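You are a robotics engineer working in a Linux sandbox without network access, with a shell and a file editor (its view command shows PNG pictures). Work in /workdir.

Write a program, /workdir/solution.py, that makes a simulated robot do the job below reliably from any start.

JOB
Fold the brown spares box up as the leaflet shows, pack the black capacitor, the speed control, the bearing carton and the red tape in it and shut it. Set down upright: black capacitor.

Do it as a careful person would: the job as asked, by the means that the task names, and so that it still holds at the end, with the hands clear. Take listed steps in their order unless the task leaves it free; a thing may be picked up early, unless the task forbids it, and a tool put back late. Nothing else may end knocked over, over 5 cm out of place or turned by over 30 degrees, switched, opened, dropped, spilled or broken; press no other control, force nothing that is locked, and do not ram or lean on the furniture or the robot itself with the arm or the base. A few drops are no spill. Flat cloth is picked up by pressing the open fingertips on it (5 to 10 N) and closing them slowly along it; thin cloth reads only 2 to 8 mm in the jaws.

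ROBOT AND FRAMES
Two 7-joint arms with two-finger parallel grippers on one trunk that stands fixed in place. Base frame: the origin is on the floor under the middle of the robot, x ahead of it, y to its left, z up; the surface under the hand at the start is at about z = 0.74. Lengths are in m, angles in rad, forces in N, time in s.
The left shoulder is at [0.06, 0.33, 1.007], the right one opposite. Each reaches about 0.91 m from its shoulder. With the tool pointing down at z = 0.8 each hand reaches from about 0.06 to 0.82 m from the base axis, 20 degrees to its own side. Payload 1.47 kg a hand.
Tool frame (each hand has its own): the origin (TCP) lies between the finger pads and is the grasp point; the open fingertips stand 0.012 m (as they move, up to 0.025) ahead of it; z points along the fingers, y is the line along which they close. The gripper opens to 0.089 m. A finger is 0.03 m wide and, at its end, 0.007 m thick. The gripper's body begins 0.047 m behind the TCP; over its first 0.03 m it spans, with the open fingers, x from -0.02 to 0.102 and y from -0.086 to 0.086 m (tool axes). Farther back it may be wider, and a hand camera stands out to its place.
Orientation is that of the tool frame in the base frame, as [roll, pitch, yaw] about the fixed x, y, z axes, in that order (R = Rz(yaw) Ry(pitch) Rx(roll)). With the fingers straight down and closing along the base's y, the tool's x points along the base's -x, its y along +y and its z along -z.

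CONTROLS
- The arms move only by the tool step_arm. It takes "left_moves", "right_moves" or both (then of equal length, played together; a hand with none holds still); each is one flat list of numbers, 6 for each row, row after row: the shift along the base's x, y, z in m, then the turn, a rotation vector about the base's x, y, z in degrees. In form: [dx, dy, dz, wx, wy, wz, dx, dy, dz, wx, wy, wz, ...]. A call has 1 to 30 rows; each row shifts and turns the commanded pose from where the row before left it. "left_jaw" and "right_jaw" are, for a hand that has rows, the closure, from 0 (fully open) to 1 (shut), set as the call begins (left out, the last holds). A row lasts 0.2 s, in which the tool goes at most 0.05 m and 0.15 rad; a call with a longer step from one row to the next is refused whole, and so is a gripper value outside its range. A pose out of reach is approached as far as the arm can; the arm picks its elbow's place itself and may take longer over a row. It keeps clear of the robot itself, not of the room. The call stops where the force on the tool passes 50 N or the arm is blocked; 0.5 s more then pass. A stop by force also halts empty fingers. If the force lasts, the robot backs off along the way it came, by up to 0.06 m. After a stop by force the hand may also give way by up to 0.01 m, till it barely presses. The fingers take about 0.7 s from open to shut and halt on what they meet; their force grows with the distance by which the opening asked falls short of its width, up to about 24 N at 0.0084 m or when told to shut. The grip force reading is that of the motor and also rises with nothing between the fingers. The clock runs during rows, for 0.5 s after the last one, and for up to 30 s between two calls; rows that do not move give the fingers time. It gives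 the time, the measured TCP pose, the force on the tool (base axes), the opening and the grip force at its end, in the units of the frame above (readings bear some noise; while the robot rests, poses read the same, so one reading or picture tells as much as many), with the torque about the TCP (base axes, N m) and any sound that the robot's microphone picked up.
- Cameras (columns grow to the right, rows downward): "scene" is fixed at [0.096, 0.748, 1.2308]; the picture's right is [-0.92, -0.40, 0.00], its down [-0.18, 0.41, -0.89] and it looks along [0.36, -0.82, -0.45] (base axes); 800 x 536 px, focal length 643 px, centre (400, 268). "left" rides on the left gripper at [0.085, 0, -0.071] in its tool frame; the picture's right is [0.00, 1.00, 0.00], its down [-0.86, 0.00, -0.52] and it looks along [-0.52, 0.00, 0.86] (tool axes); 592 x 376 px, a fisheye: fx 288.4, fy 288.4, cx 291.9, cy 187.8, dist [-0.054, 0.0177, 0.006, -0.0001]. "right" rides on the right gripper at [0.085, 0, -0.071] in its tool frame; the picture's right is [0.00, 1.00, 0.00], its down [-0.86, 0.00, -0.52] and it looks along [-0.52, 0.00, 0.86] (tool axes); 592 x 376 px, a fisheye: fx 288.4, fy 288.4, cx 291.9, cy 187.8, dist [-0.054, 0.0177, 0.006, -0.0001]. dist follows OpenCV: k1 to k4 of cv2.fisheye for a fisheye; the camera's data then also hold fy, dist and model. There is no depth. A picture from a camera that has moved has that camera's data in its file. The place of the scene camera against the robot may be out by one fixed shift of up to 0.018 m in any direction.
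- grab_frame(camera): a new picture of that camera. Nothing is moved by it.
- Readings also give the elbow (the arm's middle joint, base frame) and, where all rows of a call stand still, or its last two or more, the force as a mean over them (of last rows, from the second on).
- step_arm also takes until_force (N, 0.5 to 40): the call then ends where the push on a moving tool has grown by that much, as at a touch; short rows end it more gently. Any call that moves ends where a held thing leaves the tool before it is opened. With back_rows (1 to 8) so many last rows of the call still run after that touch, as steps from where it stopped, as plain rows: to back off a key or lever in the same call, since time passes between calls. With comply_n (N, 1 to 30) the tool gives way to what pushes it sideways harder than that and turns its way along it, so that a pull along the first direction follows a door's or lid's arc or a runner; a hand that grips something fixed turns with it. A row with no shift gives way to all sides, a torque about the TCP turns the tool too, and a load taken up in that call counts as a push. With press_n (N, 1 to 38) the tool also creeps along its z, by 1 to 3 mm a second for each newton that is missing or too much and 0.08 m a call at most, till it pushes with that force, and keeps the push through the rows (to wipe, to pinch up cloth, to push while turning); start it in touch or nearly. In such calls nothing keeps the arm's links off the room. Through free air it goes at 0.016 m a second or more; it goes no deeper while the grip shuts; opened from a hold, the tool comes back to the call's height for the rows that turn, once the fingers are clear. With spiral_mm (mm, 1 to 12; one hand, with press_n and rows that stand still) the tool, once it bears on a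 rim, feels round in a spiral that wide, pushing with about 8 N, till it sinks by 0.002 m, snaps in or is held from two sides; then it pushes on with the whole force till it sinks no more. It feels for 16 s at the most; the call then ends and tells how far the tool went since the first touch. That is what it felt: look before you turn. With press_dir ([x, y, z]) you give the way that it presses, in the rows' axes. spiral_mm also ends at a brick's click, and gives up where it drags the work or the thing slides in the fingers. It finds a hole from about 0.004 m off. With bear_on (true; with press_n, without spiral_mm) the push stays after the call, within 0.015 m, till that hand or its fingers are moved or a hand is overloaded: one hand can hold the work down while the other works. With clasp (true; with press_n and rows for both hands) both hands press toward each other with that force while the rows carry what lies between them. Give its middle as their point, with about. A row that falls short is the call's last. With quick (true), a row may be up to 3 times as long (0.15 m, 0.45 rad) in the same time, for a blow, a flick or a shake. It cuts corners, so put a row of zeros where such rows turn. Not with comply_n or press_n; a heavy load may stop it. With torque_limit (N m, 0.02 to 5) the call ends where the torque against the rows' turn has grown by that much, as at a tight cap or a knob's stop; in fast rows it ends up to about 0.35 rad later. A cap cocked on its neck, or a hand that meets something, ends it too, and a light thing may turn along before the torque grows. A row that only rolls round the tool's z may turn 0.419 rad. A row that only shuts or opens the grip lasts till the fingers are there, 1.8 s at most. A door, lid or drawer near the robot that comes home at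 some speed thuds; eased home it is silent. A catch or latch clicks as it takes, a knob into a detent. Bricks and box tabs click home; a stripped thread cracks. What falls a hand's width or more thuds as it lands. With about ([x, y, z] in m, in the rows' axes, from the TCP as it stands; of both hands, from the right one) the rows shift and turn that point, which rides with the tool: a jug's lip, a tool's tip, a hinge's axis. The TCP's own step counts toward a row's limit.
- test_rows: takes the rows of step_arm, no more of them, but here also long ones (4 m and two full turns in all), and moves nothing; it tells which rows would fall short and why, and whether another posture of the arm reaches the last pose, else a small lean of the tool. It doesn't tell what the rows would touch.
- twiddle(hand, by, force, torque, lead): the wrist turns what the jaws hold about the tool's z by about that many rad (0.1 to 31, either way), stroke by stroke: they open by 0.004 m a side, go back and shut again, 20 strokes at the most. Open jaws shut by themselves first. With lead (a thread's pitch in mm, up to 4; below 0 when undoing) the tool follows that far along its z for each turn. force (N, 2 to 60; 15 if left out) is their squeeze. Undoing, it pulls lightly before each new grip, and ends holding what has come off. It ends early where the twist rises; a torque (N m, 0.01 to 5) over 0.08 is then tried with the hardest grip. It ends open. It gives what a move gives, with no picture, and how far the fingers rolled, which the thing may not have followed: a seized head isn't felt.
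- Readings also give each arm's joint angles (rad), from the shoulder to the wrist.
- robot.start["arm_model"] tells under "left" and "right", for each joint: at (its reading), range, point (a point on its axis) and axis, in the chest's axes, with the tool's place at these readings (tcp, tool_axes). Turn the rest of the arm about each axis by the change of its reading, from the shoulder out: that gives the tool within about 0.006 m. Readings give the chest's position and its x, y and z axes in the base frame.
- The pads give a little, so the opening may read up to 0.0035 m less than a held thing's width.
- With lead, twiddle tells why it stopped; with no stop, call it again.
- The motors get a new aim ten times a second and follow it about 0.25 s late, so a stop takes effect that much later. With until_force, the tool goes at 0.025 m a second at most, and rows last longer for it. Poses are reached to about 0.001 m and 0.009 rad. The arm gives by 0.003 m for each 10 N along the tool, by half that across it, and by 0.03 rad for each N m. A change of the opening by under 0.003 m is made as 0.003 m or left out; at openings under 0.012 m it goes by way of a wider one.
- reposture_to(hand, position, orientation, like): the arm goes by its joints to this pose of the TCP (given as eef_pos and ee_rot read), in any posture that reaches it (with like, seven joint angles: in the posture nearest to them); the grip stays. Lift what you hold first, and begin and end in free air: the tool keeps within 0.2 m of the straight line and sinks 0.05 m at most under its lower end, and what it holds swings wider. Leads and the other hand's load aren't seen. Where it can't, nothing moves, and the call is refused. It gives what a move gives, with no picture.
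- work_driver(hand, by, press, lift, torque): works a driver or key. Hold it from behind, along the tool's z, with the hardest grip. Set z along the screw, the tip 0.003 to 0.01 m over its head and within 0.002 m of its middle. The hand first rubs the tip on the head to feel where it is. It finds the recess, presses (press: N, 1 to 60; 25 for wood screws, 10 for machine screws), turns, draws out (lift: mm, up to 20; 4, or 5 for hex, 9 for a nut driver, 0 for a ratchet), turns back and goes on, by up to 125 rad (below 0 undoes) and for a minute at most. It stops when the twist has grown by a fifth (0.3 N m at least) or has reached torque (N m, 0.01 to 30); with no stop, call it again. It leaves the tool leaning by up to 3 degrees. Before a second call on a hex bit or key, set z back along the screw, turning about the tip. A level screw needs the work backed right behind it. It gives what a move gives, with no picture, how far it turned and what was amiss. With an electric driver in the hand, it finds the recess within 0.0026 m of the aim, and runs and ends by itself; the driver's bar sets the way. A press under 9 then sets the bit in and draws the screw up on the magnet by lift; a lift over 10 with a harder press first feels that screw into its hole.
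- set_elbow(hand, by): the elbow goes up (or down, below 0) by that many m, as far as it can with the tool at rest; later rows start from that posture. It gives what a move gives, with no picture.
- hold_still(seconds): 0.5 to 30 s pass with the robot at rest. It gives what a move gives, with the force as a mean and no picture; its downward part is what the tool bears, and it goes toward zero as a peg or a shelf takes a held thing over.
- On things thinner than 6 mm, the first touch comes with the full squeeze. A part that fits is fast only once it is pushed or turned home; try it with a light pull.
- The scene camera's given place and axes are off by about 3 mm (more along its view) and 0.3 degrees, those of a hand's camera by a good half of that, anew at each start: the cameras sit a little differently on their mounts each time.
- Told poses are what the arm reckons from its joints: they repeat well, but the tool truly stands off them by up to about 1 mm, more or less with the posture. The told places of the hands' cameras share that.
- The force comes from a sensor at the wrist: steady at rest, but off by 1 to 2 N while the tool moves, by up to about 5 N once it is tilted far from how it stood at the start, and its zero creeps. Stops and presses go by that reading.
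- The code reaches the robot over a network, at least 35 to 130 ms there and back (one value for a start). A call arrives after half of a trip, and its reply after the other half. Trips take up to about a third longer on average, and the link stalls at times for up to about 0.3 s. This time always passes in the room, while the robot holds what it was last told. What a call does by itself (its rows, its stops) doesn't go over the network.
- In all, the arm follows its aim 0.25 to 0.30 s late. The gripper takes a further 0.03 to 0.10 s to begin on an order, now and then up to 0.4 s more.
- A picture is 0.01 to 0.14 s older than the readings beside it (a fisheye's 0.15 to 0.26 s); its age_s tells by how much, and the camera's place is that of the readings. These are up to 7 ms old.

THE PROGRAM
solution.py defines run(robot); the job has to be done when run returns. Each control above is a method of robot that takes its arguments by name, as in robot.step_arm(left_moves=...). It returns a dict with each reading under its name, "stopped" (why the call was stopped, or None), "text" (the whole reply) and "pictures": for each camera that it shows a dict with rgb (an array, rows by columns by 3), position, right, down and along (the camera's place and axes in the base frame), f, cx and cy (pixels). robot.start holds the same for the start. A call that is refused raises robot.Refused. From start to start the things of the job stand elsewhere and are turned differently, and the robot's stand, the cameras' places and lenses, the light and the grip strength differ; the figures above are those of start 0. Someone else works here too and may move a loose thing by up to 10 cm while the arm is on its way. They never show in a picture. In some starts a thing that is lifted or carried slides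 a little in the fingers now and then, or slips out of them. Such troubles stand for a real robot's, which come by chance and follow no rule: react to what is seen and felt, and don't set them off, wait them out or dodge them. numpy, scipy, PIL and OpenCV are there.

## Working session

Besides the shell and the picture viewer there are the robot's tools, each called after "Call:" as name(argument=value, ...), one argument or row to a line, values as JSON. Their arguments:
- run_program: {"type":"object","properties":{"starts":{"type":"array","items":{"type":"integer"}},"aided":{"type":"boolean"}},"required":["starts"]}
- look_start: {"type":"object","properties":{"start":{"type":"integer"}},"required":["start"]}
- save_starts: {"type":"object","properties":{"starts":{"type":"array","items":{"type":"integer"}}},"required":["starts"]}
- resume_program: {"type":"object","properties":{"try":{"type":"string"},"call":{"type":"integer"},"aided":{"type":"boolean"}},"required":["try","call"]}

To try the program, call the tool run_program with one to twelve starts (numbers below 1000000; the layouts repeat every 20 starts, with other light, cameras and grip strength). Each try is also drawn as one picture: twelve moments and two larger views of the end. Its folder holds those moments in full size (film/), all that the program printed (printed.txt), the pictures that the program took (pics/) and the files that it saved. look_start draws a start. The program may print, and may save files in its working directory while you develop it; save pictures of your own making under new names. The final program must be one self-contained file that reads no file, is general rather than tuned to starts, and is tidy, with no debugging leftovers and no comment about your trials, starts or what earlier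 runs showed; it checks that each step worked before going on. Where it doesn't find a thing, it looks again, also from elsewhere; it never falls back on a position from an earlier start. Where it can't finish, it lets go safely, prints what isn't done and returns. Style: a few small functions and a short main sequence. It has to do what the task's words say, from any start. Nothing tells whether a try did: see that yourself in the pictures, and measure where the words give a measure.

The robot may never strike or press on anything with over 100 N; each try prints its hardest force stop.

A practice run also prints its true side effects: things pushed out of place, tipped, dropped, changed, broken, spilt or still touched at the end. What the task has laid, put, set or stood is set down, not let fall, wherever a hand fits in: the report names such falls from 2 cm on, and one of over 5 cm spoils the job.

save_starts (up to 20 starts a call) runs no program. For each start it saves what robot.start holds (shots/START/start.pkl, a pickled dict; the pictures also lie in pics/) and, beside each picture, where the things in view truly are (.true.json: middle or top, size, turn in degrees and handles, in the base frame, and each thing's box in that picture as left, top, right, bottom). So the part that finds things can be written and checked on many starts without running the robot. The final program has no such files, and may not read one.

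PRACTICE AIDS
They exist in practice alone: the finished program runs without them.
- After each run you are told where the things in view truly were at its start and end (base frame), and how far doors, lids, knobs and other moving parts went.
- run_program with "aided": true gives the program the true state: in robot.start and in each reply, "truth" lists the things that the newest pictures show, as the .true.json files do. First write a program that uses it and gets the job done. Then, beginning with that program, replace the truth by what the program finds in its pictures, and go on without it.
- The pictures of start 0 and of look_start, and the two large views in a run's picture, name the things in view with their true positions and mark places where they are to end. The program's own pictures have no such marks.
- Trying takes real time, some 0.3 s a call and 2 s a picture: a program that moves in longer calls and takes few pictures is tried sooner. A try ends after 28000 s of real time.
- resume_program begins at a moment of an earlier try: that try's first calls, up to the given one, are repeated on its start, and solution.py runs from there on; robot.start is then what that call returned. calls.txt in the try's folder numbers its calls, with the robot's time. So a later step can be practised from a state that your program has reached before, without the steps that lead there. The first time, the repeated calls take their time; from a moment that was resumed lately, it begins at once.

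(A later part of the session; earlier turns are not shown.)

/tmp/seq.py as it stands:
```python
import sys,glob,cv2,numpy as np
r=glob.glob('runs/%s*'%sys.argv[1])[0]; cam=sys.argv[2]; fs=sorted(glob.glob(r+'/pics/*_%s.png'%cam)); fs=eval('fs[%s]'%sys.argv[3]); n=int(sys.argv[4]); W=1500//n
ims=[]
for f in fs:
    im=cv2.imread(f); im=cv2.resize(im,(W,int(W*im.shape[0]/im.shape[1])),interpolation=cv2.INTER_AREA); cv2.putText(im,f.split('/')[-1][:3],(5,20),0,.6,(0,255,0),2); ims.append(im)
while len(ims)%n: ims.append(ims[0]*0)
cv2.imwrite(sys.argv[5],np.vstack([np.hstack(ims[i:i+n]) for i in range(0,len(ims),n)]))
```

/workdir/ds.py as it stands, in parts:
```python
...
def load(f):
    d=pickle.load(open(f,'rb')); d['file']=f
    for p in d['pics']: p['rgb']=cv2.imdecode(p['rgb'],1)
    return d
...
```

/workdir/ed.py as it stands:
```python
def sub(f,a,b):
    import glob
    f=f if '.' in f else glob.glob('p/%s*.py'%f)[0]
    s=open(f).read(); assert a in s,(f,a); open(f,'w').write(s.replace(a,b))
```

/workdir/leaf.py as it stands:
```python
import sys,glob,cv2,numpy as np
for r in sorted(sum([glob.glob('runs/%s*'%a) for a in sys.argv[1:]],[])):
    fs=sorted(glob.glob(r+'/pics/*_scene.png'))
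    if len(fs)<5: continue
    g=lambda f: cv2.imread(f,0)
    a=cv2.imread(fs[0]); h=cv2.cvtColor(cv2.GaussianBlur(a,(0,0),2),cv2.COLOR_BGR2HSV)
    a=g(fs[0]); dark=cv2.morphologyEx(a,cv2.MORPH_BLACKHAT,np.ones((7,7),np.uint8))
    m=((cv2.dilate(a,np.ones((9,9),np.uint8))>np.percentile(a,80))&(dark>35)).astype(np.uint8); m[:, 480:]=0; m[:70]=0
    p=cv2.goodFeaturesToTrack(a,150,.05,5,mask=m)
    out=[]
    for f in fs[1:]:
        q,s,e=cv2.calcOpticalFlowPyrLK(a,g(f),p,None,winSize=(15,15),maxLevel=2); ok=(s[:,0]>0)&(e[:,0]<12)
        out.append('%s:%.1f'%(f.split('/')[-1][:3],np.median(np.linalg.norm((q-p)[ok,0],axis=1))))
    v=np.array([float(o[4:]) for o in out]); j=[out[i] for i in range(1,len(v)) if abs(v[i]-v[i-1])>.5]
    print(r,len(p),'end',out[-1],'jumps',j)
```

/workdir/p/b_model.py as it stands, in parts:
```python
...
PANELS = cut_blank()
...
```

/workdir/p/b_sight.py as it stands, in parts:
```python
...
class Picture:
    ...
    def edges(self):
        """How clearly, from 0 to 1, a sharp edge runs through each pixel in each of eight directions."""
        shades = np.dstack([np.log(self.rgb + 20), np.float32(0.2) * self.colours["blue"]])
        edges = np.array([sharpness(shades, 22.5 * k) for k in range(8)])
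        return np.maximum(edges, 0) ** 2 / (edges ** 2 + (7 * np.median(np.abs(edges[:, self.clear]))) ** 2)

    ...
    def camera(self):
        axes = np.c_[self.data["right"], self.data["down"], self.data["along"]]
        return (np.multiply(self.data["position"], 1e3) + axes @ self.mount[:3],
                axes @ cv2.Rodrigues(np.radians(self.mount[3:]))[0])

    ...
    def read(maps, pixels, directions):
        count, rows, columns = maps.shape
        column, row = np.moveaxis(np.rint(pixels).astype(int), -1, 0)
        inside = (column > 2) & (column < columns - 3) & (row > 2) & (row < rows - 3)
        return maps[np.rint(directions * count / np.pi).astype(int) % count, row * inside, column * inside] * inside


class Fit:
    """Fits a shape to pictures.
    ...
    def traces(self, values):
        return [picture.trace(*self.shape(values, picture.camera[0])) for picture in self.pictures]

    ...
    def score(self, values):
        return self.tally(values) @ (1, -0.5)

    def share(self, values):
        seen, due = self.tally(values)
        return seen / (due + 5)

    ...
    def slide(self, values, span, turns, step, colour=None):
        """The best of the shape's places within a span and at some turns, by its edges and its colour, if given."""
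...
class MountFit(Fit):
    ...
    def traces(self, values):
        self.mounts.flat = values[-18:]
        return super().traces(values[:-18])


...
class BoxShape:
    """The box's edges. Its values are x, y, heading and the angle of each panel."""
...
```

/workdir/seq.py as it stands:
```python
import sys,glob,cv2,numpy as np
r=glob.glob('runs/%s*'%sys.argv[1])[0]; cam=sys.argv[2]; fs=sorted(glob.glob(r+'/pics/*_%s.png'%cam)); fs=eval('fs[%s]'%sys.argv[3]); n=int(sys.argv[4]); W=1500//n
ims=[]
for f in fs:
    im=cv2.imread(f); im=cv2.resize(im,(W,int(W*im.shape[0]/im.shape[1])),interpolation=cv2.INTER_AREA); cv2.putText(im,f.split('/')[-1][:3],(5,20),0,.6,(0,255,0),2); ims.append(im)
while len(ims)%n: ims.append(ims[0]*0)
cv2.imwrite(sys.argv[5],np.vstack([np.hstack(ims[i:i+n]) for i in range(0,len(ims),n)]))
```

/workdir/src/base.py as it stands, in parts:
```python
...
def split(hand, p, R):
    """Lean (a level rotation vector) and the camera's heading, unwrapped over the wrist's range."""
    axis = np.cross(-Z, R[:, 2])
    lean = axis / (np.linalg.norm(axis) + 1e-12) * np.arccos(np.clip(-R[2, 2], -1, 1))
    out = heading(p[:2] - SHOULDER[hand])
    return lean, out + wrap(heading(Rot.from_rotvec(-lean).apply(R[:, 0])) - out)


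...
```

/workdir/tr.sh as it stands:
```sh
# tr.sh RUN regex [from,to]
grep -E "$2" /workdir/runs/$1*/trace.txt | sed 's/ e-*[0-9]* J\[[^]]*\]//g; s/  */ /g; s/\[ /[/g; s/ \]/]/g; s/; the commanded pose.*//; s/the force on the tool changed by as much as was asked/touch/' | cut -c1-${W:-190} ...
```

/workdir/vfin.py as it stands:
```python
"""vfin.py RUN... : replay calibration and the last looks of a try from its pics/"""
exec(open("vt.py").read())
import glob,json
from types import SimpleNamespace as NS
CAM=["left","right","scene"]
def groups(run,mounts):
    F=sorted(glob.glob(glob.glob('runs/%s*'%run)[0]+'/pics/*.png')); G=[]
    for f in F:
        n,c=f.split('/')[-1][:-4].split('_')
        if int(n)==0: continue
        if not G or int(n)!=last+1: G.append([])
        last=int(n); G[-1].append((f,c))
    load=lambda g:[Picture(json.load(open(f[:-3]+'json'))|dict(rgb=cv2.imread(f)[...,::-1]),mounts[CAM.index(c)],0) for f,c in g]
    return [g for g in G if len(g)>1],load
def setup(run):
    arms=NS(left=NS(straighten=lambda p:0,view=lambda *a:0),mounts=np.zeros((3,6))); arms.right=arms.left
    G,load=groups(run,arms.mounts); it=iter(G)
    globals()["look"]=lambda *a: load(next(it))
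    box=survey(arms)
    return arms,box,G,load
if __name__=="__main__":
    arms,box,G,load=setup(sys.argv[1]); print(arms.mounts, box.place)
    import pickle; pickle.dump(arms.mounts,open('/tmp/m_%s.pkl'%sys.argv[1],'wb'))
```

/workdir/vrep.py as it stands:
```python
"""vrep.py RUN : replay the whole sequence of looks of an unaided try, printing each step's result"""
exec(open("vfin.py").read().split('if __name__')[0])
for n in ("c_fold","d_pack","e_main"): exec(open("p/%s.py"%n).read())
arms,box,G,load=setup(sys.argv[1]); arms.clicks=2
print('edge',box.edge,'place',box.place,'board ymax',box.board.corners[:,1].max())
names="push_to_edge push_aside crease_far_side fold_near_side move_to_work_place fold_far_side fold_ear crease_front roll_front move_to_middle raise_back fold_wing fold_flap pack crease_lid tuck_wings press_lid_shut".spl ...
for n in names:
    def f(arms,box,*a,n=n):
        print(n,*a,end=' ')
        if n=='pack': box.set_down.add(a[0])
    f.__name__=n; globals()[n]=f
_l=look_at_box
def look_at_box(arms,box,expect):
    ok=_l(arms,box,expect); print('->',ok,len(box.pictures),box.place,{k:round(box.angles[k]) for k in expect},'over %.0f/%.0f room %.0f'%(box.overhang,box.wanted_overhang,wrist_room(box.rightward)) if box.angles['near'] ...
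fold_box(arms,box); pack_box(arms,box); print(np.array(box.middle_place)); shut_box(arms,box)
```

View /workdir/v/d3010.png

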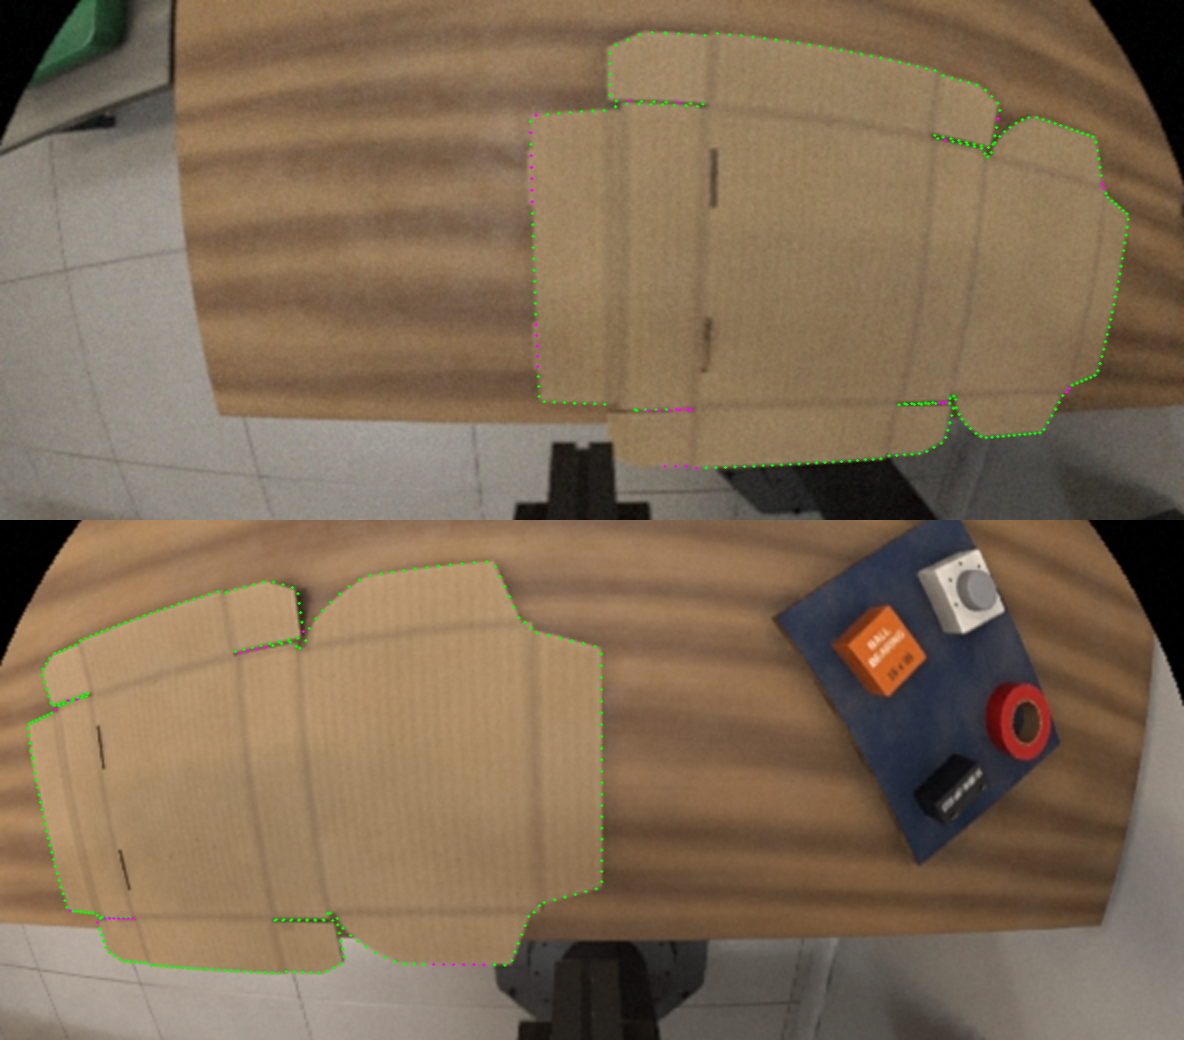

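```bash
cd /workdir && cat p/b_sight.py
```

```text
# ---------------------------------------------------------------- fitting outlines to pictures

def sharpness(shades, angle):
    """By how much the shades change faster right across a line at this angle than farther around it."""
    along, across = (np.mgrid[-4:5, -4:5].T @ polar(angle + turn) for turn in (0, 90))
    line = np.maximum(1 - np.abs(across), 0) * np.exp(-along ** 2 / 14)
    slopes = cv2.filter2D(cv2.filter2D(shades, -1, line), -1, across[3:6, 3:6])
    sharp, soft = (np.sqrt(np.einsum("ijk->ij", cv2.GaussianBlur(slopes, None, width) ** 2)) for width in (0.6, 2.4))
    return sharp - soft


class Picture:
    """A camera's picture. The mount is the camera's shift and turn from where it is said to be."""

    def __init__(self, data, mount, gap):
        self.data, self.mount, self.rgb, self.in_hand = data, mount, data["rgb"].astype(np.float32), "dist" in data
        self.focus, self.centre = np.array([data["f"], data.get("fy", data["f"])]), np.array([data["cx"], data["cy"]]) - 0.5
        self.offsets = np.dstack(np.indices(self.rgb.shape[:2])[::-1]) - self.centre
        aside, below = np.abs(self.offsets[..., 0]), self.offsets[..., 1]
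        fingers = below > np.interp(np.abs(aside - 1.3 * gap), [22, 42, 70, 130, 200], [15, 50, 90, 120, 140])
        self.clear = (~fingers & (np.hypot(aside, below) < 300)) | (not self.in_hand)

    @cached_property
    def edges(self):
        """How clearly, from 0 to 1, a sharp edge runs through each pixel in each of eight directions."""
        shades = np.dstack([np.log(self.rgb + 20), np.float32(0.2) * self.colours["blue"]])
        edges = np.array([sharpness(shades, 22.5 * k) for k in range(8)])
        return np.maximum(edges, 0) ** 2 / (edges ** 2 + (7 * np.median(np.abs(edges[:, self.clear]))) ** 2)

    @cached_property
    def near_edges(self):
        return self.spread(3)

    def spread(self, pixels):
        return np.array([cv2.dilate(edges, np.ones((pixels | 1, pixels | 1))) for edges in self.edges])

    @cached_property
    def colours(self):
        """A mask for each colour. The table's wood tells the tint and the brightness of the light."""
        red, green, blue = np.log(cv2.blur(self.rgb, (3, 3)) + 8).transpose(2, 0, 1)
        warmth, rosiness, light = red - blue, red + blue - 2 * green, np.maximum(red, blue)
        wood = self.clear & (warmth > 0.36) & (warmth < 0.8) & (rosiness < 0.2)
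        warmth, rosiness, light = (part - np.median(part[wood]) for part in (warmth, rosiness, light))
        grey = (np.abs(warmth + 0.43) < 0.14) & (rosiness < 0.25)
        glare = ((rosiness > 0.09) & (light > 0.15)) | (red > 5.5)
        masks = {"brown": (np.abs(warmth) < 0.24) & (rosiness < 0.25), "red": rosiness > 0.4, "blue": (warmth < -0.55) & (light < -0.2),
                 "orange": (warmth > 0.27 - 0.6 * glare) & (rosiness < 0.4) & (light > -0.9),
                 "white": grey & (light > -0.4), "black": (grey & (light < 0)) | (light < -1.5)}
        return {colour: binary_closing(binary_opening(mask), iterations=3) & self.clear for colour, mask in masks.items()}

    @property
    def camera(self):
        axes = np.c_[self.data["right"], self.data["down"], self.data["along"]]
        return (np.multiply(self.data["position"], 1e3) + axes @ self.mount[:3],
                axes @ cv2.Rodrigues(np.radians(self.mount[3:]))[0])

    def bend(self, angle):
        if self.in_hand:
            return angle * np.polyval([*self.data["dist"][::-1], 1], angle * angle)
        return np.tan(np.minimum(angle, 1.5))

    def project(self, points):
        eye, axes = self.camera
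        local = (points - eye) @ axes
        radius = np.hypot(local[..., :1], local[..., 1:2]) + 1e-9
        return self.centre + self.focus * local[..., :2] * self.bend(np.arctan2(radius, local[..., 2:])) / radius

    def trace(self, points, tangents, weights):
        """The pixels of points on an outline, its direction there, and their weights if they are in view."""
        pixels = self.project(points)
        runs = self.project(points + tangents) - pixels
        return pixels, np.arctan2(runs[..., 1], runs[..., 0]), weights * self.read(self.clear[None], pixels, 0)

    @staticmethod
    def read(maps, pixels, directions):
        count, rows, columns = maps.shape
        column, row = np.moveaxis(np.rint(pixels).astype(int), -1, 0)
        inside = (column > 2) & (column < columns - 3) & (row > 2) & (row < rows - 3)
        return maps[np.rint(directions * count / np.pi).astype(int) % count, row * inside, column * inside] * inside


class Fit:
    """Fits a shape to pictures.

    The shape turns its values (x, y, heading, ...) and a camera's place into points along its
    edges, their tangents and their weights, which are zero where they are hidden.
    """

    def __init__(self, shape, pictures):
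        self.shape, self.pictures = shape, pictures

    def traces(self, values):
        return [picture.trace(*self.shape(values, picture.camera[0])) for picture in self.pictures]

    def tally(self, values):
        """How much of the outline is seen, and how much should be. Lines that fall together count once."""
        total = np.zeros(2)
        for picture, trace in zip(self.pictures, self.traces(values)):
            pixels, directions, weights = (part[trace[2] > 0] for part in trace)
            one, other = KDTree(pixels).query_pairs(6, output_type="ndarray").T
            apart = (pixels[one] - pixels[other]) @ (1, 1j) / np.exp(1j * directions[one])
            together = (np.abs(apart.imag) < 3) * (np.abs(np.sin(directions[one] - directions[other])) < 0.5) * (1 - np.abs(apart) / 6)
            crowd = weights + sum(np.bincount(a, together * weights[b], len(weights)) for a, b in ((one, other), (other, one)))
            weights = weights / np.maximum(crowd, 1)
            total += picture.read(picture.near_edges, pixels, directions) @ weights, weights.sum()
        return total

    def score(self, values):
        return self.tally(values) @ (1, -0.5)

    def share(self, values):
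        seen, due = self.tally(values)
        return seen / (due + 5)

    def overlap(self, values, colour):
        """How well, from 0 to 1, the shape's silhouette agrees with the patch of this colour that lies there."""
        both, either = 0, 100
        for picture, (pixels, _, weights) in zip(self.pictures, self.traces(values)):
            if weights.any():
                hull = cv2.convexHull(np.int32(pixels + 0.5))
                inside = cv2.fillConvexPoly(np.zeros(picture.clear.shape, np.uint8), hull, 1)
                patch = picture.colours[colour] & cv2.dilate(inside, np.ones((33, 33)))
                unseen = max(cv2.contourArea(hull) - (inside & picture.clear).sum(), 0)
                both, either = both + (patch & inside).sum(), either + (patch | inside & picture.clear).sum() + unseen / 2
        return both / either

    def slide(self, values, span, turns, step, colour=None):
        """The best of the shape's places within a span and at some turns, by its edges and its colour, if given."""
        shifts = np.mgrid[-span:span + 1:step, -span:span + 1:step, :1].reshape(3, -1).T
        pivot, scores = np.r_[values[:2], 0], np.zeros((len(turns), len(shifts)))
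        for picture in self.pictures:
            maps, outline = picture.spread(step - 1), self.shape(values, picture.camera[0])
            points, tangents, weights = (part[outline[2] > 0][::1 + len(part) // 250] for part in outline)
            for k, turn in enumerate(turns):
                moved = (points - pivot) @ rot(Z, -turn) + pivot + shifts[:, None]
                pixels, directions, counts = picture.trace(moved, tangents @ rot(Z, -turn), weights)
                within = 0.85 * pixels + 0.15 * pixels.mean(1, keepdims=True)
                tinted = picture.read(picture.colours[colour][None], within, 0) - 0.5 if colour else 0
                scores[k] += ((picture.read(maps, pixels, directions) - 0.4 + tinted) * counts).sum(1)
        k, shift = np.unravel_index(scores.argmax(), scores.shape)
        return np.r_[values[:3] + shifts[shift] + turns[k] * Z, values[3:]]

    def scan(self, values, index, choices):
        return max((np.r_[values[:index], choice, values[index + 1:]] for choice in choices), key=self.score)

    def refine(self, values, spreads):
        """Draw the outline onto the nearest edges. The spreads say how far each value may be out."""
        steps = np.diag(spreads)[spreads > 0]
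        moved = np.zeros(len(steps))
        for span in (5, 4, 3, 2.5, 2.5):
            nudged = [self.traces(values + (moved + nudge) @ steps) for nudge in 0.01 * np.eye(len(steps))]
            slopes, misses = [np.eye(len(steps))], [-moved]
            for k, (pixels, directions, weights) in enumerate(self.traces(values + moved @ steps)):
                normals, offsets = np.c_[-np.sin(directions), np.cos(directions)], np.linspace(-span, span, 21)
                probes = pixels[:, None] + offsets[:, None] * normals[:, None]
                found = Picture.read(self.pictures[k].edges, probes, directions[:, None])
                power = (found / (1.001 - found) * np.exp(-(offsets / span) ** 2)) ** 2 + 1e-9
                miss = (((np.rint(probes) - pixels[:, None]) * normals[:, None]).sum(2) * power).sum(1) / power.sum(1)
                trust = 0.5 * np.sqrt(weights / (1 + (2 * miss / span) ** 2)) * found.max(1) ** 2
                slope = np.array([((other[k][0] - pixels) * normals).sum(1) / 0.01 for other in nudged]).T
                slopes.append(slope * trust[:, None])
                misses.append(miss * trust)
            moved += np.linalg.lstsq(np.vstack(slopes), np.hstack(misses), rcond=None)[0]
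        return values + moved @ steps


class MountFit(Fit):
    """Also fits how the three cameras sit on their mounts, as six more values for each."""

    def __init__(self, shape, pictures, mounts):
        super().__init__(shape, pictures)
        self.mounts = mounts

    def traces(self, values):
        self.mounts.flat = values[-18:]
        return super().traces(values[:-18])


def along_outline(corners, spacing):
    """Points along a closed outline and the tangents there."""
    points, tangents = [], []
    for start, end in zip(corners, np.roll(corners, -1, axis=0)):
        count = int(np.linalg.norm(end - start) / spacing + 0.5)
        points += [start + (end - start) * (k + 0.5) / count for k in range(count)]
        tangents += [unit(end - start)] * count
    return np.array(points), np.array(tangents)


class BoxShape:
    """The box's edges. Its values are x, y, heading and the angle of each panel."""

    def __init__(self):
        outlines = [np.c_[outline, np.zeros(len(outline))] for *_, outline in PANELS.values()]
        self.bounds = np.array([(outline.min(0), outline.max(0)) for outline in outlines])
        parts = [along_outline(outline, 7) for outline in outlines]
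        self.points, self.tangents = (np.vstack(column) for column in zip(*parts))
        self.owners = np.hstack([[k] * len(part[0]) for k, part in enumerate(parts)])
        normals = np.cross(self.tangents, Z)
        self.normals = normals * np.sign(np.vecdot(normals, self.points - self.bounds.mean(1)[self.owners]))[:, None]
        self.creases = np.full(len(self.points), -1)
        for k, (parent, pivot, outward, _) in enumerate(PANELS.values()):
            within = ((self.points > self.bounds[k, 0] - 0.1) & (self.points < self.bounds[k, 1] + 0.1)).all(1)
            self.creases[within & (np.abs((self.points[:, :2] - pivot) @ outward) < 0.1) & bool(parent)] = k

    def __call__(self, values, eye):
        frame = Frame(*values[:3], mirrored=polar(values[2])[1] > 0)
        poses = {None: (frame.at(CARD / 2 * Z), frame.axes)}
        for (name, (parent, pivot, outward, _)), angle in zip(PANELS.items(), values[3:]):
            (origin, axes), pivot = poses[parent], np.r_[pivot, 0]
            turn = cv2.Rodrigues(np.radians(angle) * np.array([outward[1], -outward[0], 0]))[0]
            poses[name] = origin + axes @ (pivot - turn @ pivot), axes @ turn
        origins, axes = (np.array(column)[1:] for column in zip(*poses.values()))
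        eyes = (eye - origins)[:, None] @ axes
        sights = eyes[self.owners, 0] - self.points
        rim_seen = np.where(self.creases < 0, np.tanh(np.vecdot(sights, self.normals) / 40), -1)
        outermost = self.points - np.outer(np.tanh(sights[:, 2] / 40) * rim_seen, CARD / 2 * Z)
        points = origins[self.owners] + (axes[self.owners] @ outermost[..., None])[..., 0]
        tangents = (axes[self.owners] @ self.tangents[..., None])[..., 0]
        local = (points - origins[:, None]) @ axes
        behind = local[..., 2] * np.sign(eyes[..., 2]) < -1.5
        crossing = (local + (eyes - local) * local[..., 2:] / (local[..., 2:] - eyes[..., 2:] + 1e-9))[..., :2]
        hidden = (behind & ((crossing > self.bounds[:, :1, :2]) & (crossing < self.bounds[:, 1:, :2])).all(2)).any(0)
        weights = np.r_[np.clip(values[3:] / 60 - 0.3, 0, 0.4), 1][self.creases] * ~hidden
        return points, tangents, weights * np.linalg.norm(np.cross(tangents, unit(points - eye)), axis=1)


class BlockShape:
    """The edges of a block or a drum. Its values are x, y, heading and how high it stands over the table."""

    def __init__(self, size, drum=False):
        corners = np.array([polar(angle) for angle in range(0, 360, 10)] if drum else [(1, 1), (-1, 1), (-1, -1), (1, -1)])
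        corners = np.c_[corners * size[:2] / 2, np.zeros(len(corners))]
        rim, runs = along_outline(corners, 5)
        posts = [(corner + z * Z, Z, corner * X, corner * Y) for corner in corners for z in np.arange(3, size[2], 5) if not drum]
        top = [(point + size[2] * Z, run, Z, Z) for point, run in zip(rim, runs)]
        foot = [(point, run, np.cross(run, Z), -Z) for point, run in zip(rim, runs)]
        self.parts = np.swapaxes(top + foot + posts, 0, 1)

    def __call__(self, values, eye):
        points, tangents, *faces = self.parts @ rot(Z, -values[2])
        points = points + (*values[:2], TABLE + values[3])
        sights = unit(eye - points)
        return points, tangents, (np.vecdot(faces, sights) > 0).any(0) * np.linalg.norm(np.cross(tangents, sights), axis=1)
```

```bash
cd /workdir && cat > vcal.py <<'EOF'
"""vcal.py RUN.. : replay survey, print the cameras' shares after calibration and on the next look"""
exec(open("vfin.py").read().split('if __name__')[0])
for r in sorted(sum([glob.glob('runs/%s*'%a) for a in sys.argv[1:]],[])):
    try: arms,box,G,load=setup(r[5:])
    except Exception as e: print(r,repr(e)); continue
    v=np.r_[box.place,np.zeros(len(PANELS))]
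    print(r[5:],arms.mounts[2],arms.mounts[:2,2],["%.2f"%Fit(BoxShape(),[p]).share(v) for p in box.pictures],flush=True)
    if os.environ.get("SHOW"):
        p=box.pictures[2]; px,dr,w=Fit(BoxShape(),[p]).traces(v)[0]; k=3
        im=cv2.resize(p.data["rgb"],None,fx=k,fy=k,interpolation=cv2.INTER_CUBIC); e=p.read(p.edges,px,dr)
        em=cv2.cvtColor(cv2.resize((p.edges.max(0)*255).astype(np.uint8),None,fx=k,fy=k),cv2.COLOR_GRAY2RGB)
        for q,ww,ee in zip(px,w,e):
            if ww>0: cv2.circle(im,tuple(np.rint(((q+.5)*k-.5)*8).astype(int)),10,(0,255,0) if ee>.5 else (255,0,255),-1,cv2.LINE_AA,3)
        a,b=np.maximum(px.min(0)-15,0).astype(int)*k,(px.max(0)+15).astype(int)*k
        cv2.imwrite('v/cal.png',np.vstack([im[a[1]:b[1],a[0]:b[0],::-1],em[a[1]:b[1],a[0]:b[0]]]))
EOF
nproc; (python3 vcal.py 072 > /tmp/a.txt &  python3 vcal.py 070 > /tmp/c.txt & python3 vcal.py 073 > /tmp/b.txt; wait); cat /tmp/c.txt /tmp/a.txt /tmp/b.txt; SHOW=1 python3 vcal.py 073_start3010
```

```text
2
070_start1303 [ 0.4 10.5  9.5 -0.1  0.1 -0.1] [1.8 5.3] ['0.86', '0.84', '0.95']
070_start1426 [ 2.2 10.6  8.4 -0.1  0.1 -0.1] [-0.7  1.3] ['0.88', '0.88', '0.93']
070_start1535 [ 2.2 11.5  9.3  0.2 -0.4 -0.1] [3.4 1.9] ['0.80', '0.90', '0.95']
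070_start1648 [-4.9 14.5  9.4  0.  -0.2 -0.3] [6.7 2.3] ['0.91', '0.87', '0.95']
070_start1769 [-4.   8.7  3.6  0.1 -0.1 -0.2] [4.1 3.3] ['0.89', '0.88', '0.94']
070_start1877 [-11.5   9.5 -12.1  -0.5   0.3  -0.2] [0.6 3.9] ['0.91', '0.85', '0.87']
070_start1996 [-1.2  8.4  3.   0.1  0.  -0.1] [5.5 2.5] ['0.85', '0.86', '0.96']
070_start945 [ 0.4  9.6 -5.7  0.2  0.   0.1] [1.5 4.9] ['0.88', '0.86', '0.96']
072_start2003 [-0.8 13.2 -1.8 -0.1 -0.3 -0.4] [-1.6  3.3] ['0.91', '0.88', '0.96']
072_start2105 [-0.2 13.7 -0.  -0.1 -0.1 -0. ] [4.2 1.7] ['0.90', '0.85', '0.93']
072_start2208 [ 2.  14.5 -4.5  0.   0.1 -0.2] [6.5 2.4] ['0.89', '0.81', '0.92']
072_start2309 [-5.1 10.4 -0.9 -0.1  0.1  0.1] [-1.3  5.2] ['0.91', '0.85', '0.95']
072_start2413 [-0.6 13.7  3.8 -0.1  0.2 -0.3] [4.1 2.4] ['0.86', '0.77', '0.96']
072_start2515 [ 3.7 11.1 -1.4 -0.3  0.1 -0.2] [1.9 1.8] ['0.83', '0.76', '0.96']
073_start2616 [-7.2  9.7  7.4 -0.1  0.   0. ] [2.7 2.2] ['0.88', '0.88', '0.94']
073_start2717 [-5.8  5.6 -7.3 -0.1  0.1 -0.1] [ 5.8 -2.6] ['0.87', '0.89', '0.92']
073_start2819 [ 3.2 13.5 -3.4 -0.4  0.1 -0.1] [3.4 3.7] ['0.89', '0.87', '0.94']
runs/073_start2907 ValueError('not enough values to unpack (expected 3, got 2)')
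073_start3010 [ 12.9   9.3 -24.6   0.1   0.3  -0.1] [4.7 3.7] ['0.80', '0.89', '0.56']
073_start3114 [ 2.7 12.  -0.7  0.1 -0.3 -0.1] [5.4 4.7] ['0.90', '0.76', '0.93']
073_start3010 [ 12.9   9.3 -24.6   0.1   0.3  -0.1] [4.7 3.7] ['0.80', '0.89', '0.56']
```

View /workdir/v/cal.png

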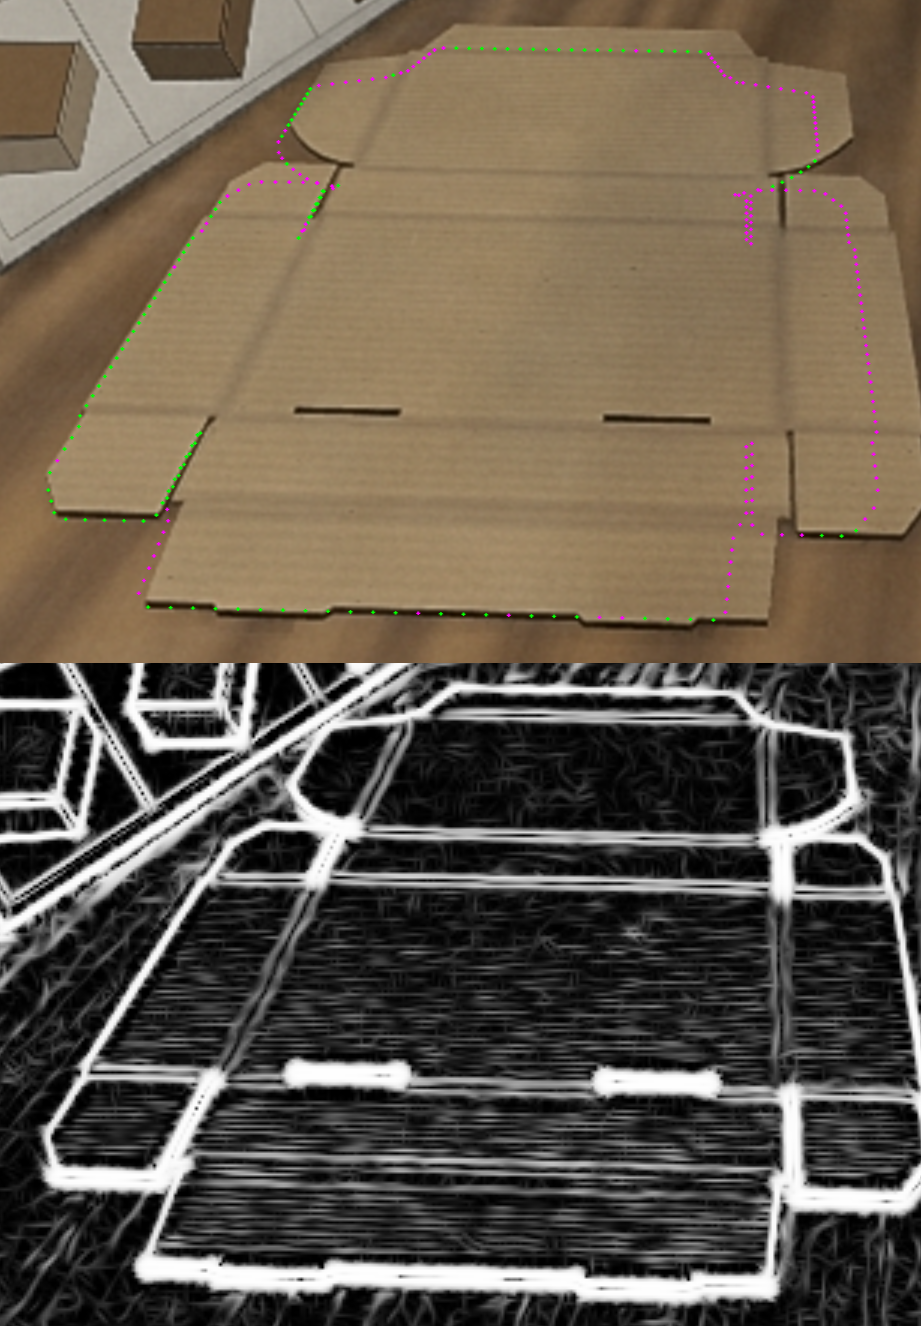

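```bash
cd /workdir && cat ed.py && python3 - <<'EOF'
from ed import sub
sub('b_track', '''def calibrate(arms, box):
''', '''def shift_camera(picture, values):
    """Shift a camera on its mount to about where it sees the box as these values have it."""
    fit, axes, found = Fit(BoxShape(), [picture]), picture.camera[1], []
    for height in range(-24, 25, 6):
        picture.mount[:3] = height * Z @ axes
        picture.mount[:3] -= (fit.slide(values, 30, [0], 3) - values)[:3] @ axes
        found.append((fit.score(values), *picture.mount[:3]))
    picture.mount[:3] = max(found)[1:]


def calibrate(arms, box):
''')
sub('b_track', '''    astray = Fit(BoxShape(), [scene]).slide(values, 60, [0], 3) - values
    scene.mount[:3] = -astray[:3] @ scene.camera[1]
''', '''    shift_camera(scene, values)
''')
EOF
(python3 vcal.py 072 068 062_start1 > /tmp/a.txt &  python3 vcal.py 073 069 070 > /tmp/b.txt; wait); cat /tmp/a.txt /tmp/b.txt | sed 's/_start/ /; s/  */ /g' | tr -d "'"; ls runs/073_start2907/pics/*.png | head -22 | sed 's/.*\///; s/.png//; s/_\(.\).*/\1/' | tr '\n' ' '; cat vsur.py
```

```text
def sub(f,a,b):
    import glob
    f=f if '.' in f else glob.glob('p/%s*.py'%f)[0]
    s=open(f).read(); assert a in s,(f,a); open(f,'w').write(s.replace(a,b))
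runs/062 10 ValueError(not enough values to unpack (expected 3, got 2))
runs/062 13 ValueError(not enough values to unpack (expected 3, got 2))
runs/062 16 ValueError(not enough values to unpack (expected 3, got 2))
runs/062 17 ValueError(not enough values to unpack (expected 3, got 2))
runs/062 19 ValueError(not enough values to unpack (expected 3, got 2))
runs/068 100 ValueError(not enough values to unpack (expected 3, got 2))
runs/068 222 ValueError(not enough values to unpack (expected 3, got 2))
068 347 [0. 9.1 2.4 0.3 0. 0.1] [3.5 2.5] [0.84, 0.90, 0.96]
runs/068 458 ValueError(not enough values to unpack (expected 3, got 2))
068 566 [-4.4 18.2 5.8 0. 0. 0.2] [5. 6.5] [0.92, 0.85, 0.93]
runs/068 674 ValueError(not enough values to unpack (expected 3, got 2))
072 2003 [-0.6 14.8 0.7 -0. -0.3 -0.3] [-1.6 3.3] [0.91, 0.88, 0.96]
072 2105 [-2.1 20.5 8.9 0.2 -0. 0. ] [4.2 1.7] [0.90, 0.85, 0.94]
072 2208 [ 2.1 17. -0.8 0.2 0.1 -0.2] [6.5 2.4] [0.89, 0.81, 0.92]
072 2309 [-3.8 12.6 4.2 0.1 0. 0.2] [-1.3 5.2] [0.91, 0.85, 0.95]
072 2413 [-0.9 16. 6.5 0.1 0.2 -0.3] [4.1 2.4] [0.86, 0.77, 0.96]
072 2515 [ 4.9 12.5 3.3 -0.2 0. -0. ] [1.9 1.9] [0.83, 0.76, 0.96]
runs/069 1070 ValueError(not enough values to unpack (expected 3, got 2))
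069 1191 [ 1.5 14. 5.6 0.2 0.2 -0. ] [2.2 3.1] [0.93, 0.84, 0.94]
runs/069 1212 ValueError(not enough values to unpack (expected 3, got 2))
runs/069 701 ValueError(not enough values to unpack (expected 3, got 2))
runs/069 824 ValueError(not enough values to unpack (expected 3, got 2))
runs/069 945 StopIteration()
070 1303 [ 1.6 11.4 12.7 -0. 0. -0. ] [1.8 5.3] [0.85, 0.85, 0.96]
070 1426 [ 2.7 13.3 11.5 0. 0.1 -0. ] [-0.7 1.2] [0.88, 0.88, 0.93]
070 1535 [ 2.7 12.4 11.7 0.2 -0.4 -0.1] [3.4 1.9] [0.80, 0.90, 0.95]
070 1648 [-4.1 13.5 11.6 -0. -0.2 -0.3] [6.7 2.3] [0.91, 0.87, 0.95]
070 1769 [-3.9 12.9 11.8 0.3 -0. -0.1] [4.1 3.3] [0.89, 0.88, 0.94]
070 1877 [-5.1 15.4 1.4 -0.2 -0. -0. ] [0.5 3.9] [0.91, 0.85, 0.95]
070 1996 [-1.4 10.2 4.9 0.2 0. -0. ] [5.5 2.5] [0.85, 0.86, 0.97]
070 945 [ 0.2 10.5 -4.7 0.3 0.1 0.2] [1.5 4.9] [0.88, 0.86, 0.96]
073 2616 [-7.6 11.9 9.5 0. 0.1 0. ] [2.7 2.2] [0.88, 0.88, 0.94]
073 2717 [-1.3 12.2 8.6 0.2 0. 0.1] [ 5.8 -2.6] [0.87, 0.89, 0.96]
073 2819 [ 2.2 20.5 5.8 -0.1 0.2 0. ] [3.4 3.7] [0.89, 0.87, 0.95]
runs/073 2907 ValueError(not enough values to unpack (expected 3, got 2))
073 3010 [ 2. 17.3 13. -0.2 0.1 -0.3] [4.6 3.7] [0.80, 0.89, 0.95]
073 3114 [ 2.8 14. 1.8 0.3 -0.2 -0.1] [5.4 4.7] [0.90, 0.76, 0.93]
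000l 000r 000s 012l 013r 014s 018l 020r 021s 026l 027r 028s 033l 034r 039l 040r 045l 046r 047s 061l 062r 063s """vsur.py RUN.. : replay the survey"""
exec(open("vfin.py").read().split("if __name__")[0])
for run in sys.argv[1:]:
    G,load=groups(run,np.zeros((3,6))); P=[]
    for g in [g for g in G if len(g)==3][:int(os.environ.get("N",1))]:
        P+=load(g)[:2]; fit=Fit(BoxShape(),P)
        V_=[fit_box(fit,(500,230,yaw),dict.fromkeys(PANELS,0),wide=True) for yaw in (-90,90)]; v=max(V_,key=fit.score)
        box=Box(NS(left=0,right=1),v[:3],find_edge(P)); b=box.edge and find_thing(P,box,"board")
        print(run,v[:3],*["%.2f"%fit.share(x) for x in V_],box.edge,b and (b.frame.origin[:2],round(b.frame.yaw)),*["%.2f"%m for m in MERIT])
```

```bash
cd /workdir && grep -n "shift_camera" p/*.py; cmp solution.py final_v3.py && echo "solution is v3"; wc -l mock.py; cat mock.py | head -90; ls *.py | tr '\n' ' '
```

```text
p/b_track.py:125:def shift_camera(picture, values):
p/b_track.py:139:    shift_camera(scene, values)
solution is v3
104 mock.py
"""Offline reach and hand-to-hand clearance check of the planned poses."""
import sys, numpy as np, lay
from scipy.spatial.transform import Rotation
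src = "".join(open("p/%s.py" % n).read() for n in ("a_motion", "b_model", "c_fold", "d_pack", "e_main"))
S = {}; exec(compile(src, "sol", "exec"), S)
SH = {"left": np.array([60, 330, 1007.]), "right": np.array([60, -330, 1007.])}
import kin
wrap = S["wrap"]
def track(h, q, p1, R1):
    lo, hi = kin.M[h]["range"].T
    for it in range(12):
        p, R, J, P = kin.fk(h, q); e = kin.err(p, R, p1 / 1e3, R1)
        if it and np.abs(e).max() < 2e-3: break
        w = np.array([1, 1, 1, .3, .3, .3]); J = J * w[:, None]; e = e * w
        Ji = J.T @ np.linalg.inv(J @ J.T + 1e-5 * np.eye(6)); dq = Ji @ e
        if it == 0:
            g = .3 * (np.maximum(lo + .5 - q, 0) - np.maximum(q - hi + .5, 0)) - .003 * (q - (lo + hi) / 2); dq += g - Ji @ (J @ g)
        q = np.clip(q + dq * min(1, .08 / np.abs(dq).max()), lo, hi)
    return q, np.linalg.norm(e[:3]) * 1e3
def balls(h, q, g):
    p, R, J, P = kin.fk(h, q); p = p * 1e3; P = P * 1e3; W, E = P[4], P[3]; d = np.linalg.norm(W - SH[h])
    L = [((0, s * (g / 2 + 3), 12), 13) for s in (-1, 1)] + [((0, s * (g / 2 + 8), -15), 16) for s in (-1, 1)] + [((0, s * (g / 2 + 22), -50), 20) for s in (-1, 1)]
    L += [((0, 0, -68), 21), ((85, 0, -75), 20), ((60, 0, -100), 12), ((0, 0, -115), 42), ((0, 0, -160), 46), ((0, 0, -205), 46), ((0, 0, -247), 48)]
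    B = [(p + R @ c, r) for c, r in L]
    K = W - J[3:, 4] * 250
    B += [(W + t * (K - W), 46) for t in np.linspace(0, 1, 6)] + [((K + E) / 2, 50)] + [(E + t * (SH[h] - E), 52) for t in np.linspace(0, 1, 6)] + [(SH[h] - [0, 0, z], 64) for z in (0, 70, 140, 210)]
    return np.array([b[0] for b in B]), np.array([b[1] for b in B]), d, E
class Mock:
    class Refused(Exception): pass
    def __init__(s, n):
        st = kin.pickle.load(open("shots/%d/start.pkl" % (n % 20), "rb"))
        s.q = {h: np.array(st[h + "_joint angles"]) for h in SH}
        s.p = {h: kin.fk(h, s.q[h])[0] * 1e3 for h in SH}; s.R = {h: Rotation.from_matrix(kin.fk(h, s.q[h])[1]).as_matrix() for h in SH}
        s.g = {h: 88.8 for h in s.p}; s.t = 0; s.bad = {}
    def reply(s):
        r = dict(stopped=None, text="click", clock=s.t)
        for h in s.p:
            r.update({h + "_eef_pos": s.p[h] / 1e3, h + "_ee_rot": Rotation.from_matrix(s.R[h]).as_euler("xyz"), h + "_contact_force": np.zeros(3), h + "_opening": s.g[h] / 1e3, h + "_elbow": [0, 0, 0], h + "_joint angles": s.q[h]})
        return r
    def hold_still(s, seconds): s.t += seconds + .5; return s.reply()
    def reposture_to(s, hand, position, orientation, like):
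        q = np.array(like, float); s.p[hand] = np.array(position) * 1e3; s.R[hand] = Rotation.from_euler("xyz", orientation).as_matrix()
        for _ in range(4): q, _e = track(hand, q, s.p[hand], s.R[hand])
        if s.t > 15: s.note(hand[0] + "repost", np.abs(q - s.q[hand]).max() * 100)
        s.q[hand] = q; s.t += 3
        return s.reply()
    def note(s, kind, v):
        f = sys._getframe(2)
        while f.f_back.f_code.co_name not in ("perform", "run", "<module>", "attempt"): f = f.f_back
        k = (f.f_code.co_name, kind)
        if v > s.bad.get(k, (-1e9,))[0]: s.bad[k] = (v, f.f_lineno)
    def step_arm(s, **k):
        M = {h: np.reshape(k[h + "_moves"], (-1, 6)) for h in s.p if h + "_moves" in k}
        for h in M:
            if h + "_jaw" in k: s.g[h] = 88.8 * (1 - k[h + "_jaw"])
        B = {h: balls(h, s.q[h], s.g[h]) for h in s.p}
        for i in range(len(next(iter(M.values())))):
            for h, m in M.items():
                assert np.linalg.norm(m[i, :3]) <= .05 and np.radians(np.linalg.norm(m[i, 3:])) <= .15, m[i]
                s.p[h] = s.p[h] + m[i, :3] * 1e3; s.R[h] = Rotation.from_rotvec(m[i, 3:], degrees=True).as_matrix() @ s.R[h]
                s.q[h], short = track(h, s.q[h], s.p[h], s.R[h]); q = s.q[h]
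                B[h] = balls(h, q, s.g[h])
                if short > 3: s.note(h[0] + "SHORT", short)
                if B[h][2] > 635: s.note(h[0] + "far", B[h][2])
                if q[5] < .25: s.note(h[0] + "J6", -q[5] * 100)
                lim = np.minimum(q - kin.M[h]["range"][:, 0], kin.M[h]["range"][:, 1] - q)
                if lim.min() < .15: s.note(h[0] + "lim%d" % (lim.argmin() + 1), -lim.min() * 100)
                if h == "right" and B[h][3][1] < -410: s.note("elbowy", -B[h][3][1])
            D = np.linalg.norm(B["left"][0][:, None] - B["right"][0], axis=2) - B["left"][1][:, None] - B["right"][1]
            if D.min() < 30: s.note("gap", -D.min())
            s.t += .2
        s.t += .5
        return s.reply()
def trial(n):
    T = lay.truth(n); b = T["brown spares box"]
    P = {k: np.r_[np.array(T[k]["centre"][:2]) * 1e3, 752, T[k]["yaw"]] for k in S["SPARES"]}
    board = lay.rect(T["spares board"]) if "spares board" in T else np.array([p[:2] for p in P.values()]) + (0, 60)
    m = Mock(n); arms = S["Arms"](m)
    S["Hand"].pinch = lambda self, a, b, w: self.jaws((a + b) / 2)
    S["Hand"].hold_down = lambda self, pose, n: self.reach(pose)
    def fs(arms, box, name):
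        return P
    S["find_spares"] = fs; S["look_closely"] = lambda *a: P
    box = S["Box"](arms, [*np.array(b["centre"][:2]) * 1e3, b["yaw"] + 90], lay.EDGE[n], board)
    def look():
        arms.withdraw([arms.left, arms.right], *box.place[:2])
    def perform(arms, box, step, *a, expect={}, **k):
        step(arms, box, *a)
        nm = step.__name__
        if nm == "push_to_edge": box.place = np.array([box.edge + 143.5 - box.wanted_overhang, box.place[1] + (15 if wrap(box.place[2] + 90, 180) < 0 else 0), -90 * box.lid_side + .3 * wrap(box.place[2] + 90, 180)]); print("dodge", S["dodge"](box.rightward), end=" ")
ds.py ed.py elb.py elsim.py final_v1.py final_v2.py final_v3.py inside.py jt.py kin.py lay.py leaf.py mock.py mont.py rs.py scan1.py scan2.py scan3.py seq.py solution.py tile.py tools.py vcal.py vclose.py vf2.py vfin.py vitem.py vlast.py vone.py vre.py vrep.py vshow.py vsp.py vsur.py vsur2.py vt.py vtrack.py 
```

```bash
cd /workdir && python3 - <<'EOF'
import glob,json,numpy as np
E=[285,340,430,378,433,335,433,385,280,325,385,385,385,335,238,290,270,386,385,280]
for s in range(20):
    for f in sorted(glob.glob('shots/%d/**/*.true.json'%s,recursive=True)):
        T=json.load(open(f)); T=T if isinstance(T,list) else T.get('things',T)
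        L=[t for t in T if 'leaflet' in t['name']]
        if L:
            t=L[0]; print(s,E[s],np.round(np.array(t['centre'])*1e3),t['yaw'],t.get('size'),'from edge',round(t['centre'][0]*1e3-E[s]),'from work place',round(t['centre'][0]*1e3-max(E[s]+102,450))); break
EOF
W=150 sh tr.sh 055_start14 "fold_far_side|move_to_work"
```

```text
14 238 [726.  54. 873.] -89.0 [0.42, 0.193, 0.265] from edge 488 from work place 276
146 move_to_work_place:867 r [256.9 198. 85.5] F[0.5 -0.4 0.4] g40.1 
147 move_to_work_place:867 r [257.2 197.9 24.8] F[0.7 -0.4 0.8] g40.1 
148 move_to_work_place:867 r [257. 197.8 24.5] F[0.2 -0.6 0.6] g2.9 RS90
151 move_to_work_place:869 r [353.7 230.1 24.4] F[0.4 -0.5 0.5] g2.9 box450,229,2,180,0
152 move_to_work_place:870 r [353.6 230.1 24.4] F[0.4 -0.4 0.5] g40.1 RS83
165 fold_far_side:883 r [402.1 206. 85.] F[0.6 -0.1 0.2] g0.0 
166 fold_far_side:883 r [401.6 204.6 16.9] F[0.8 0.3 0.3] g0.0 
168 fold_far_side:883 r [401.7 205.1 7.] F[1.8 1. 14.8] g0.0 
169 fold_far_side:883 r [401.7 205.1 7.] F[2.5 1.1 20.9] g0.0 
172 fold_far_side:884 l [616.6 230.5 85.8] F[0.3 0.5 0.] g0.0 (r F[2 1 21]) 
173 fold_far_side:884 l [616.4 230.3 7.1] F[-0.5 1. 2.2] g0.0 (r F[2 1 21]) 
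179 fold_far_side:886 l [537.4 230.3 24.6] F[3.7 0.8 10.9] g0.0 (r F[2 1 21]) LBE-4 LFE-4 LS137 box449,229,1,-180,0
192 fold_far_side:888 l [581.7 229.8 56.1] F[0.1 0.7 0.4] g0.0 (r F[1 0 21]) LBE-1 LFE-1 LS83
```

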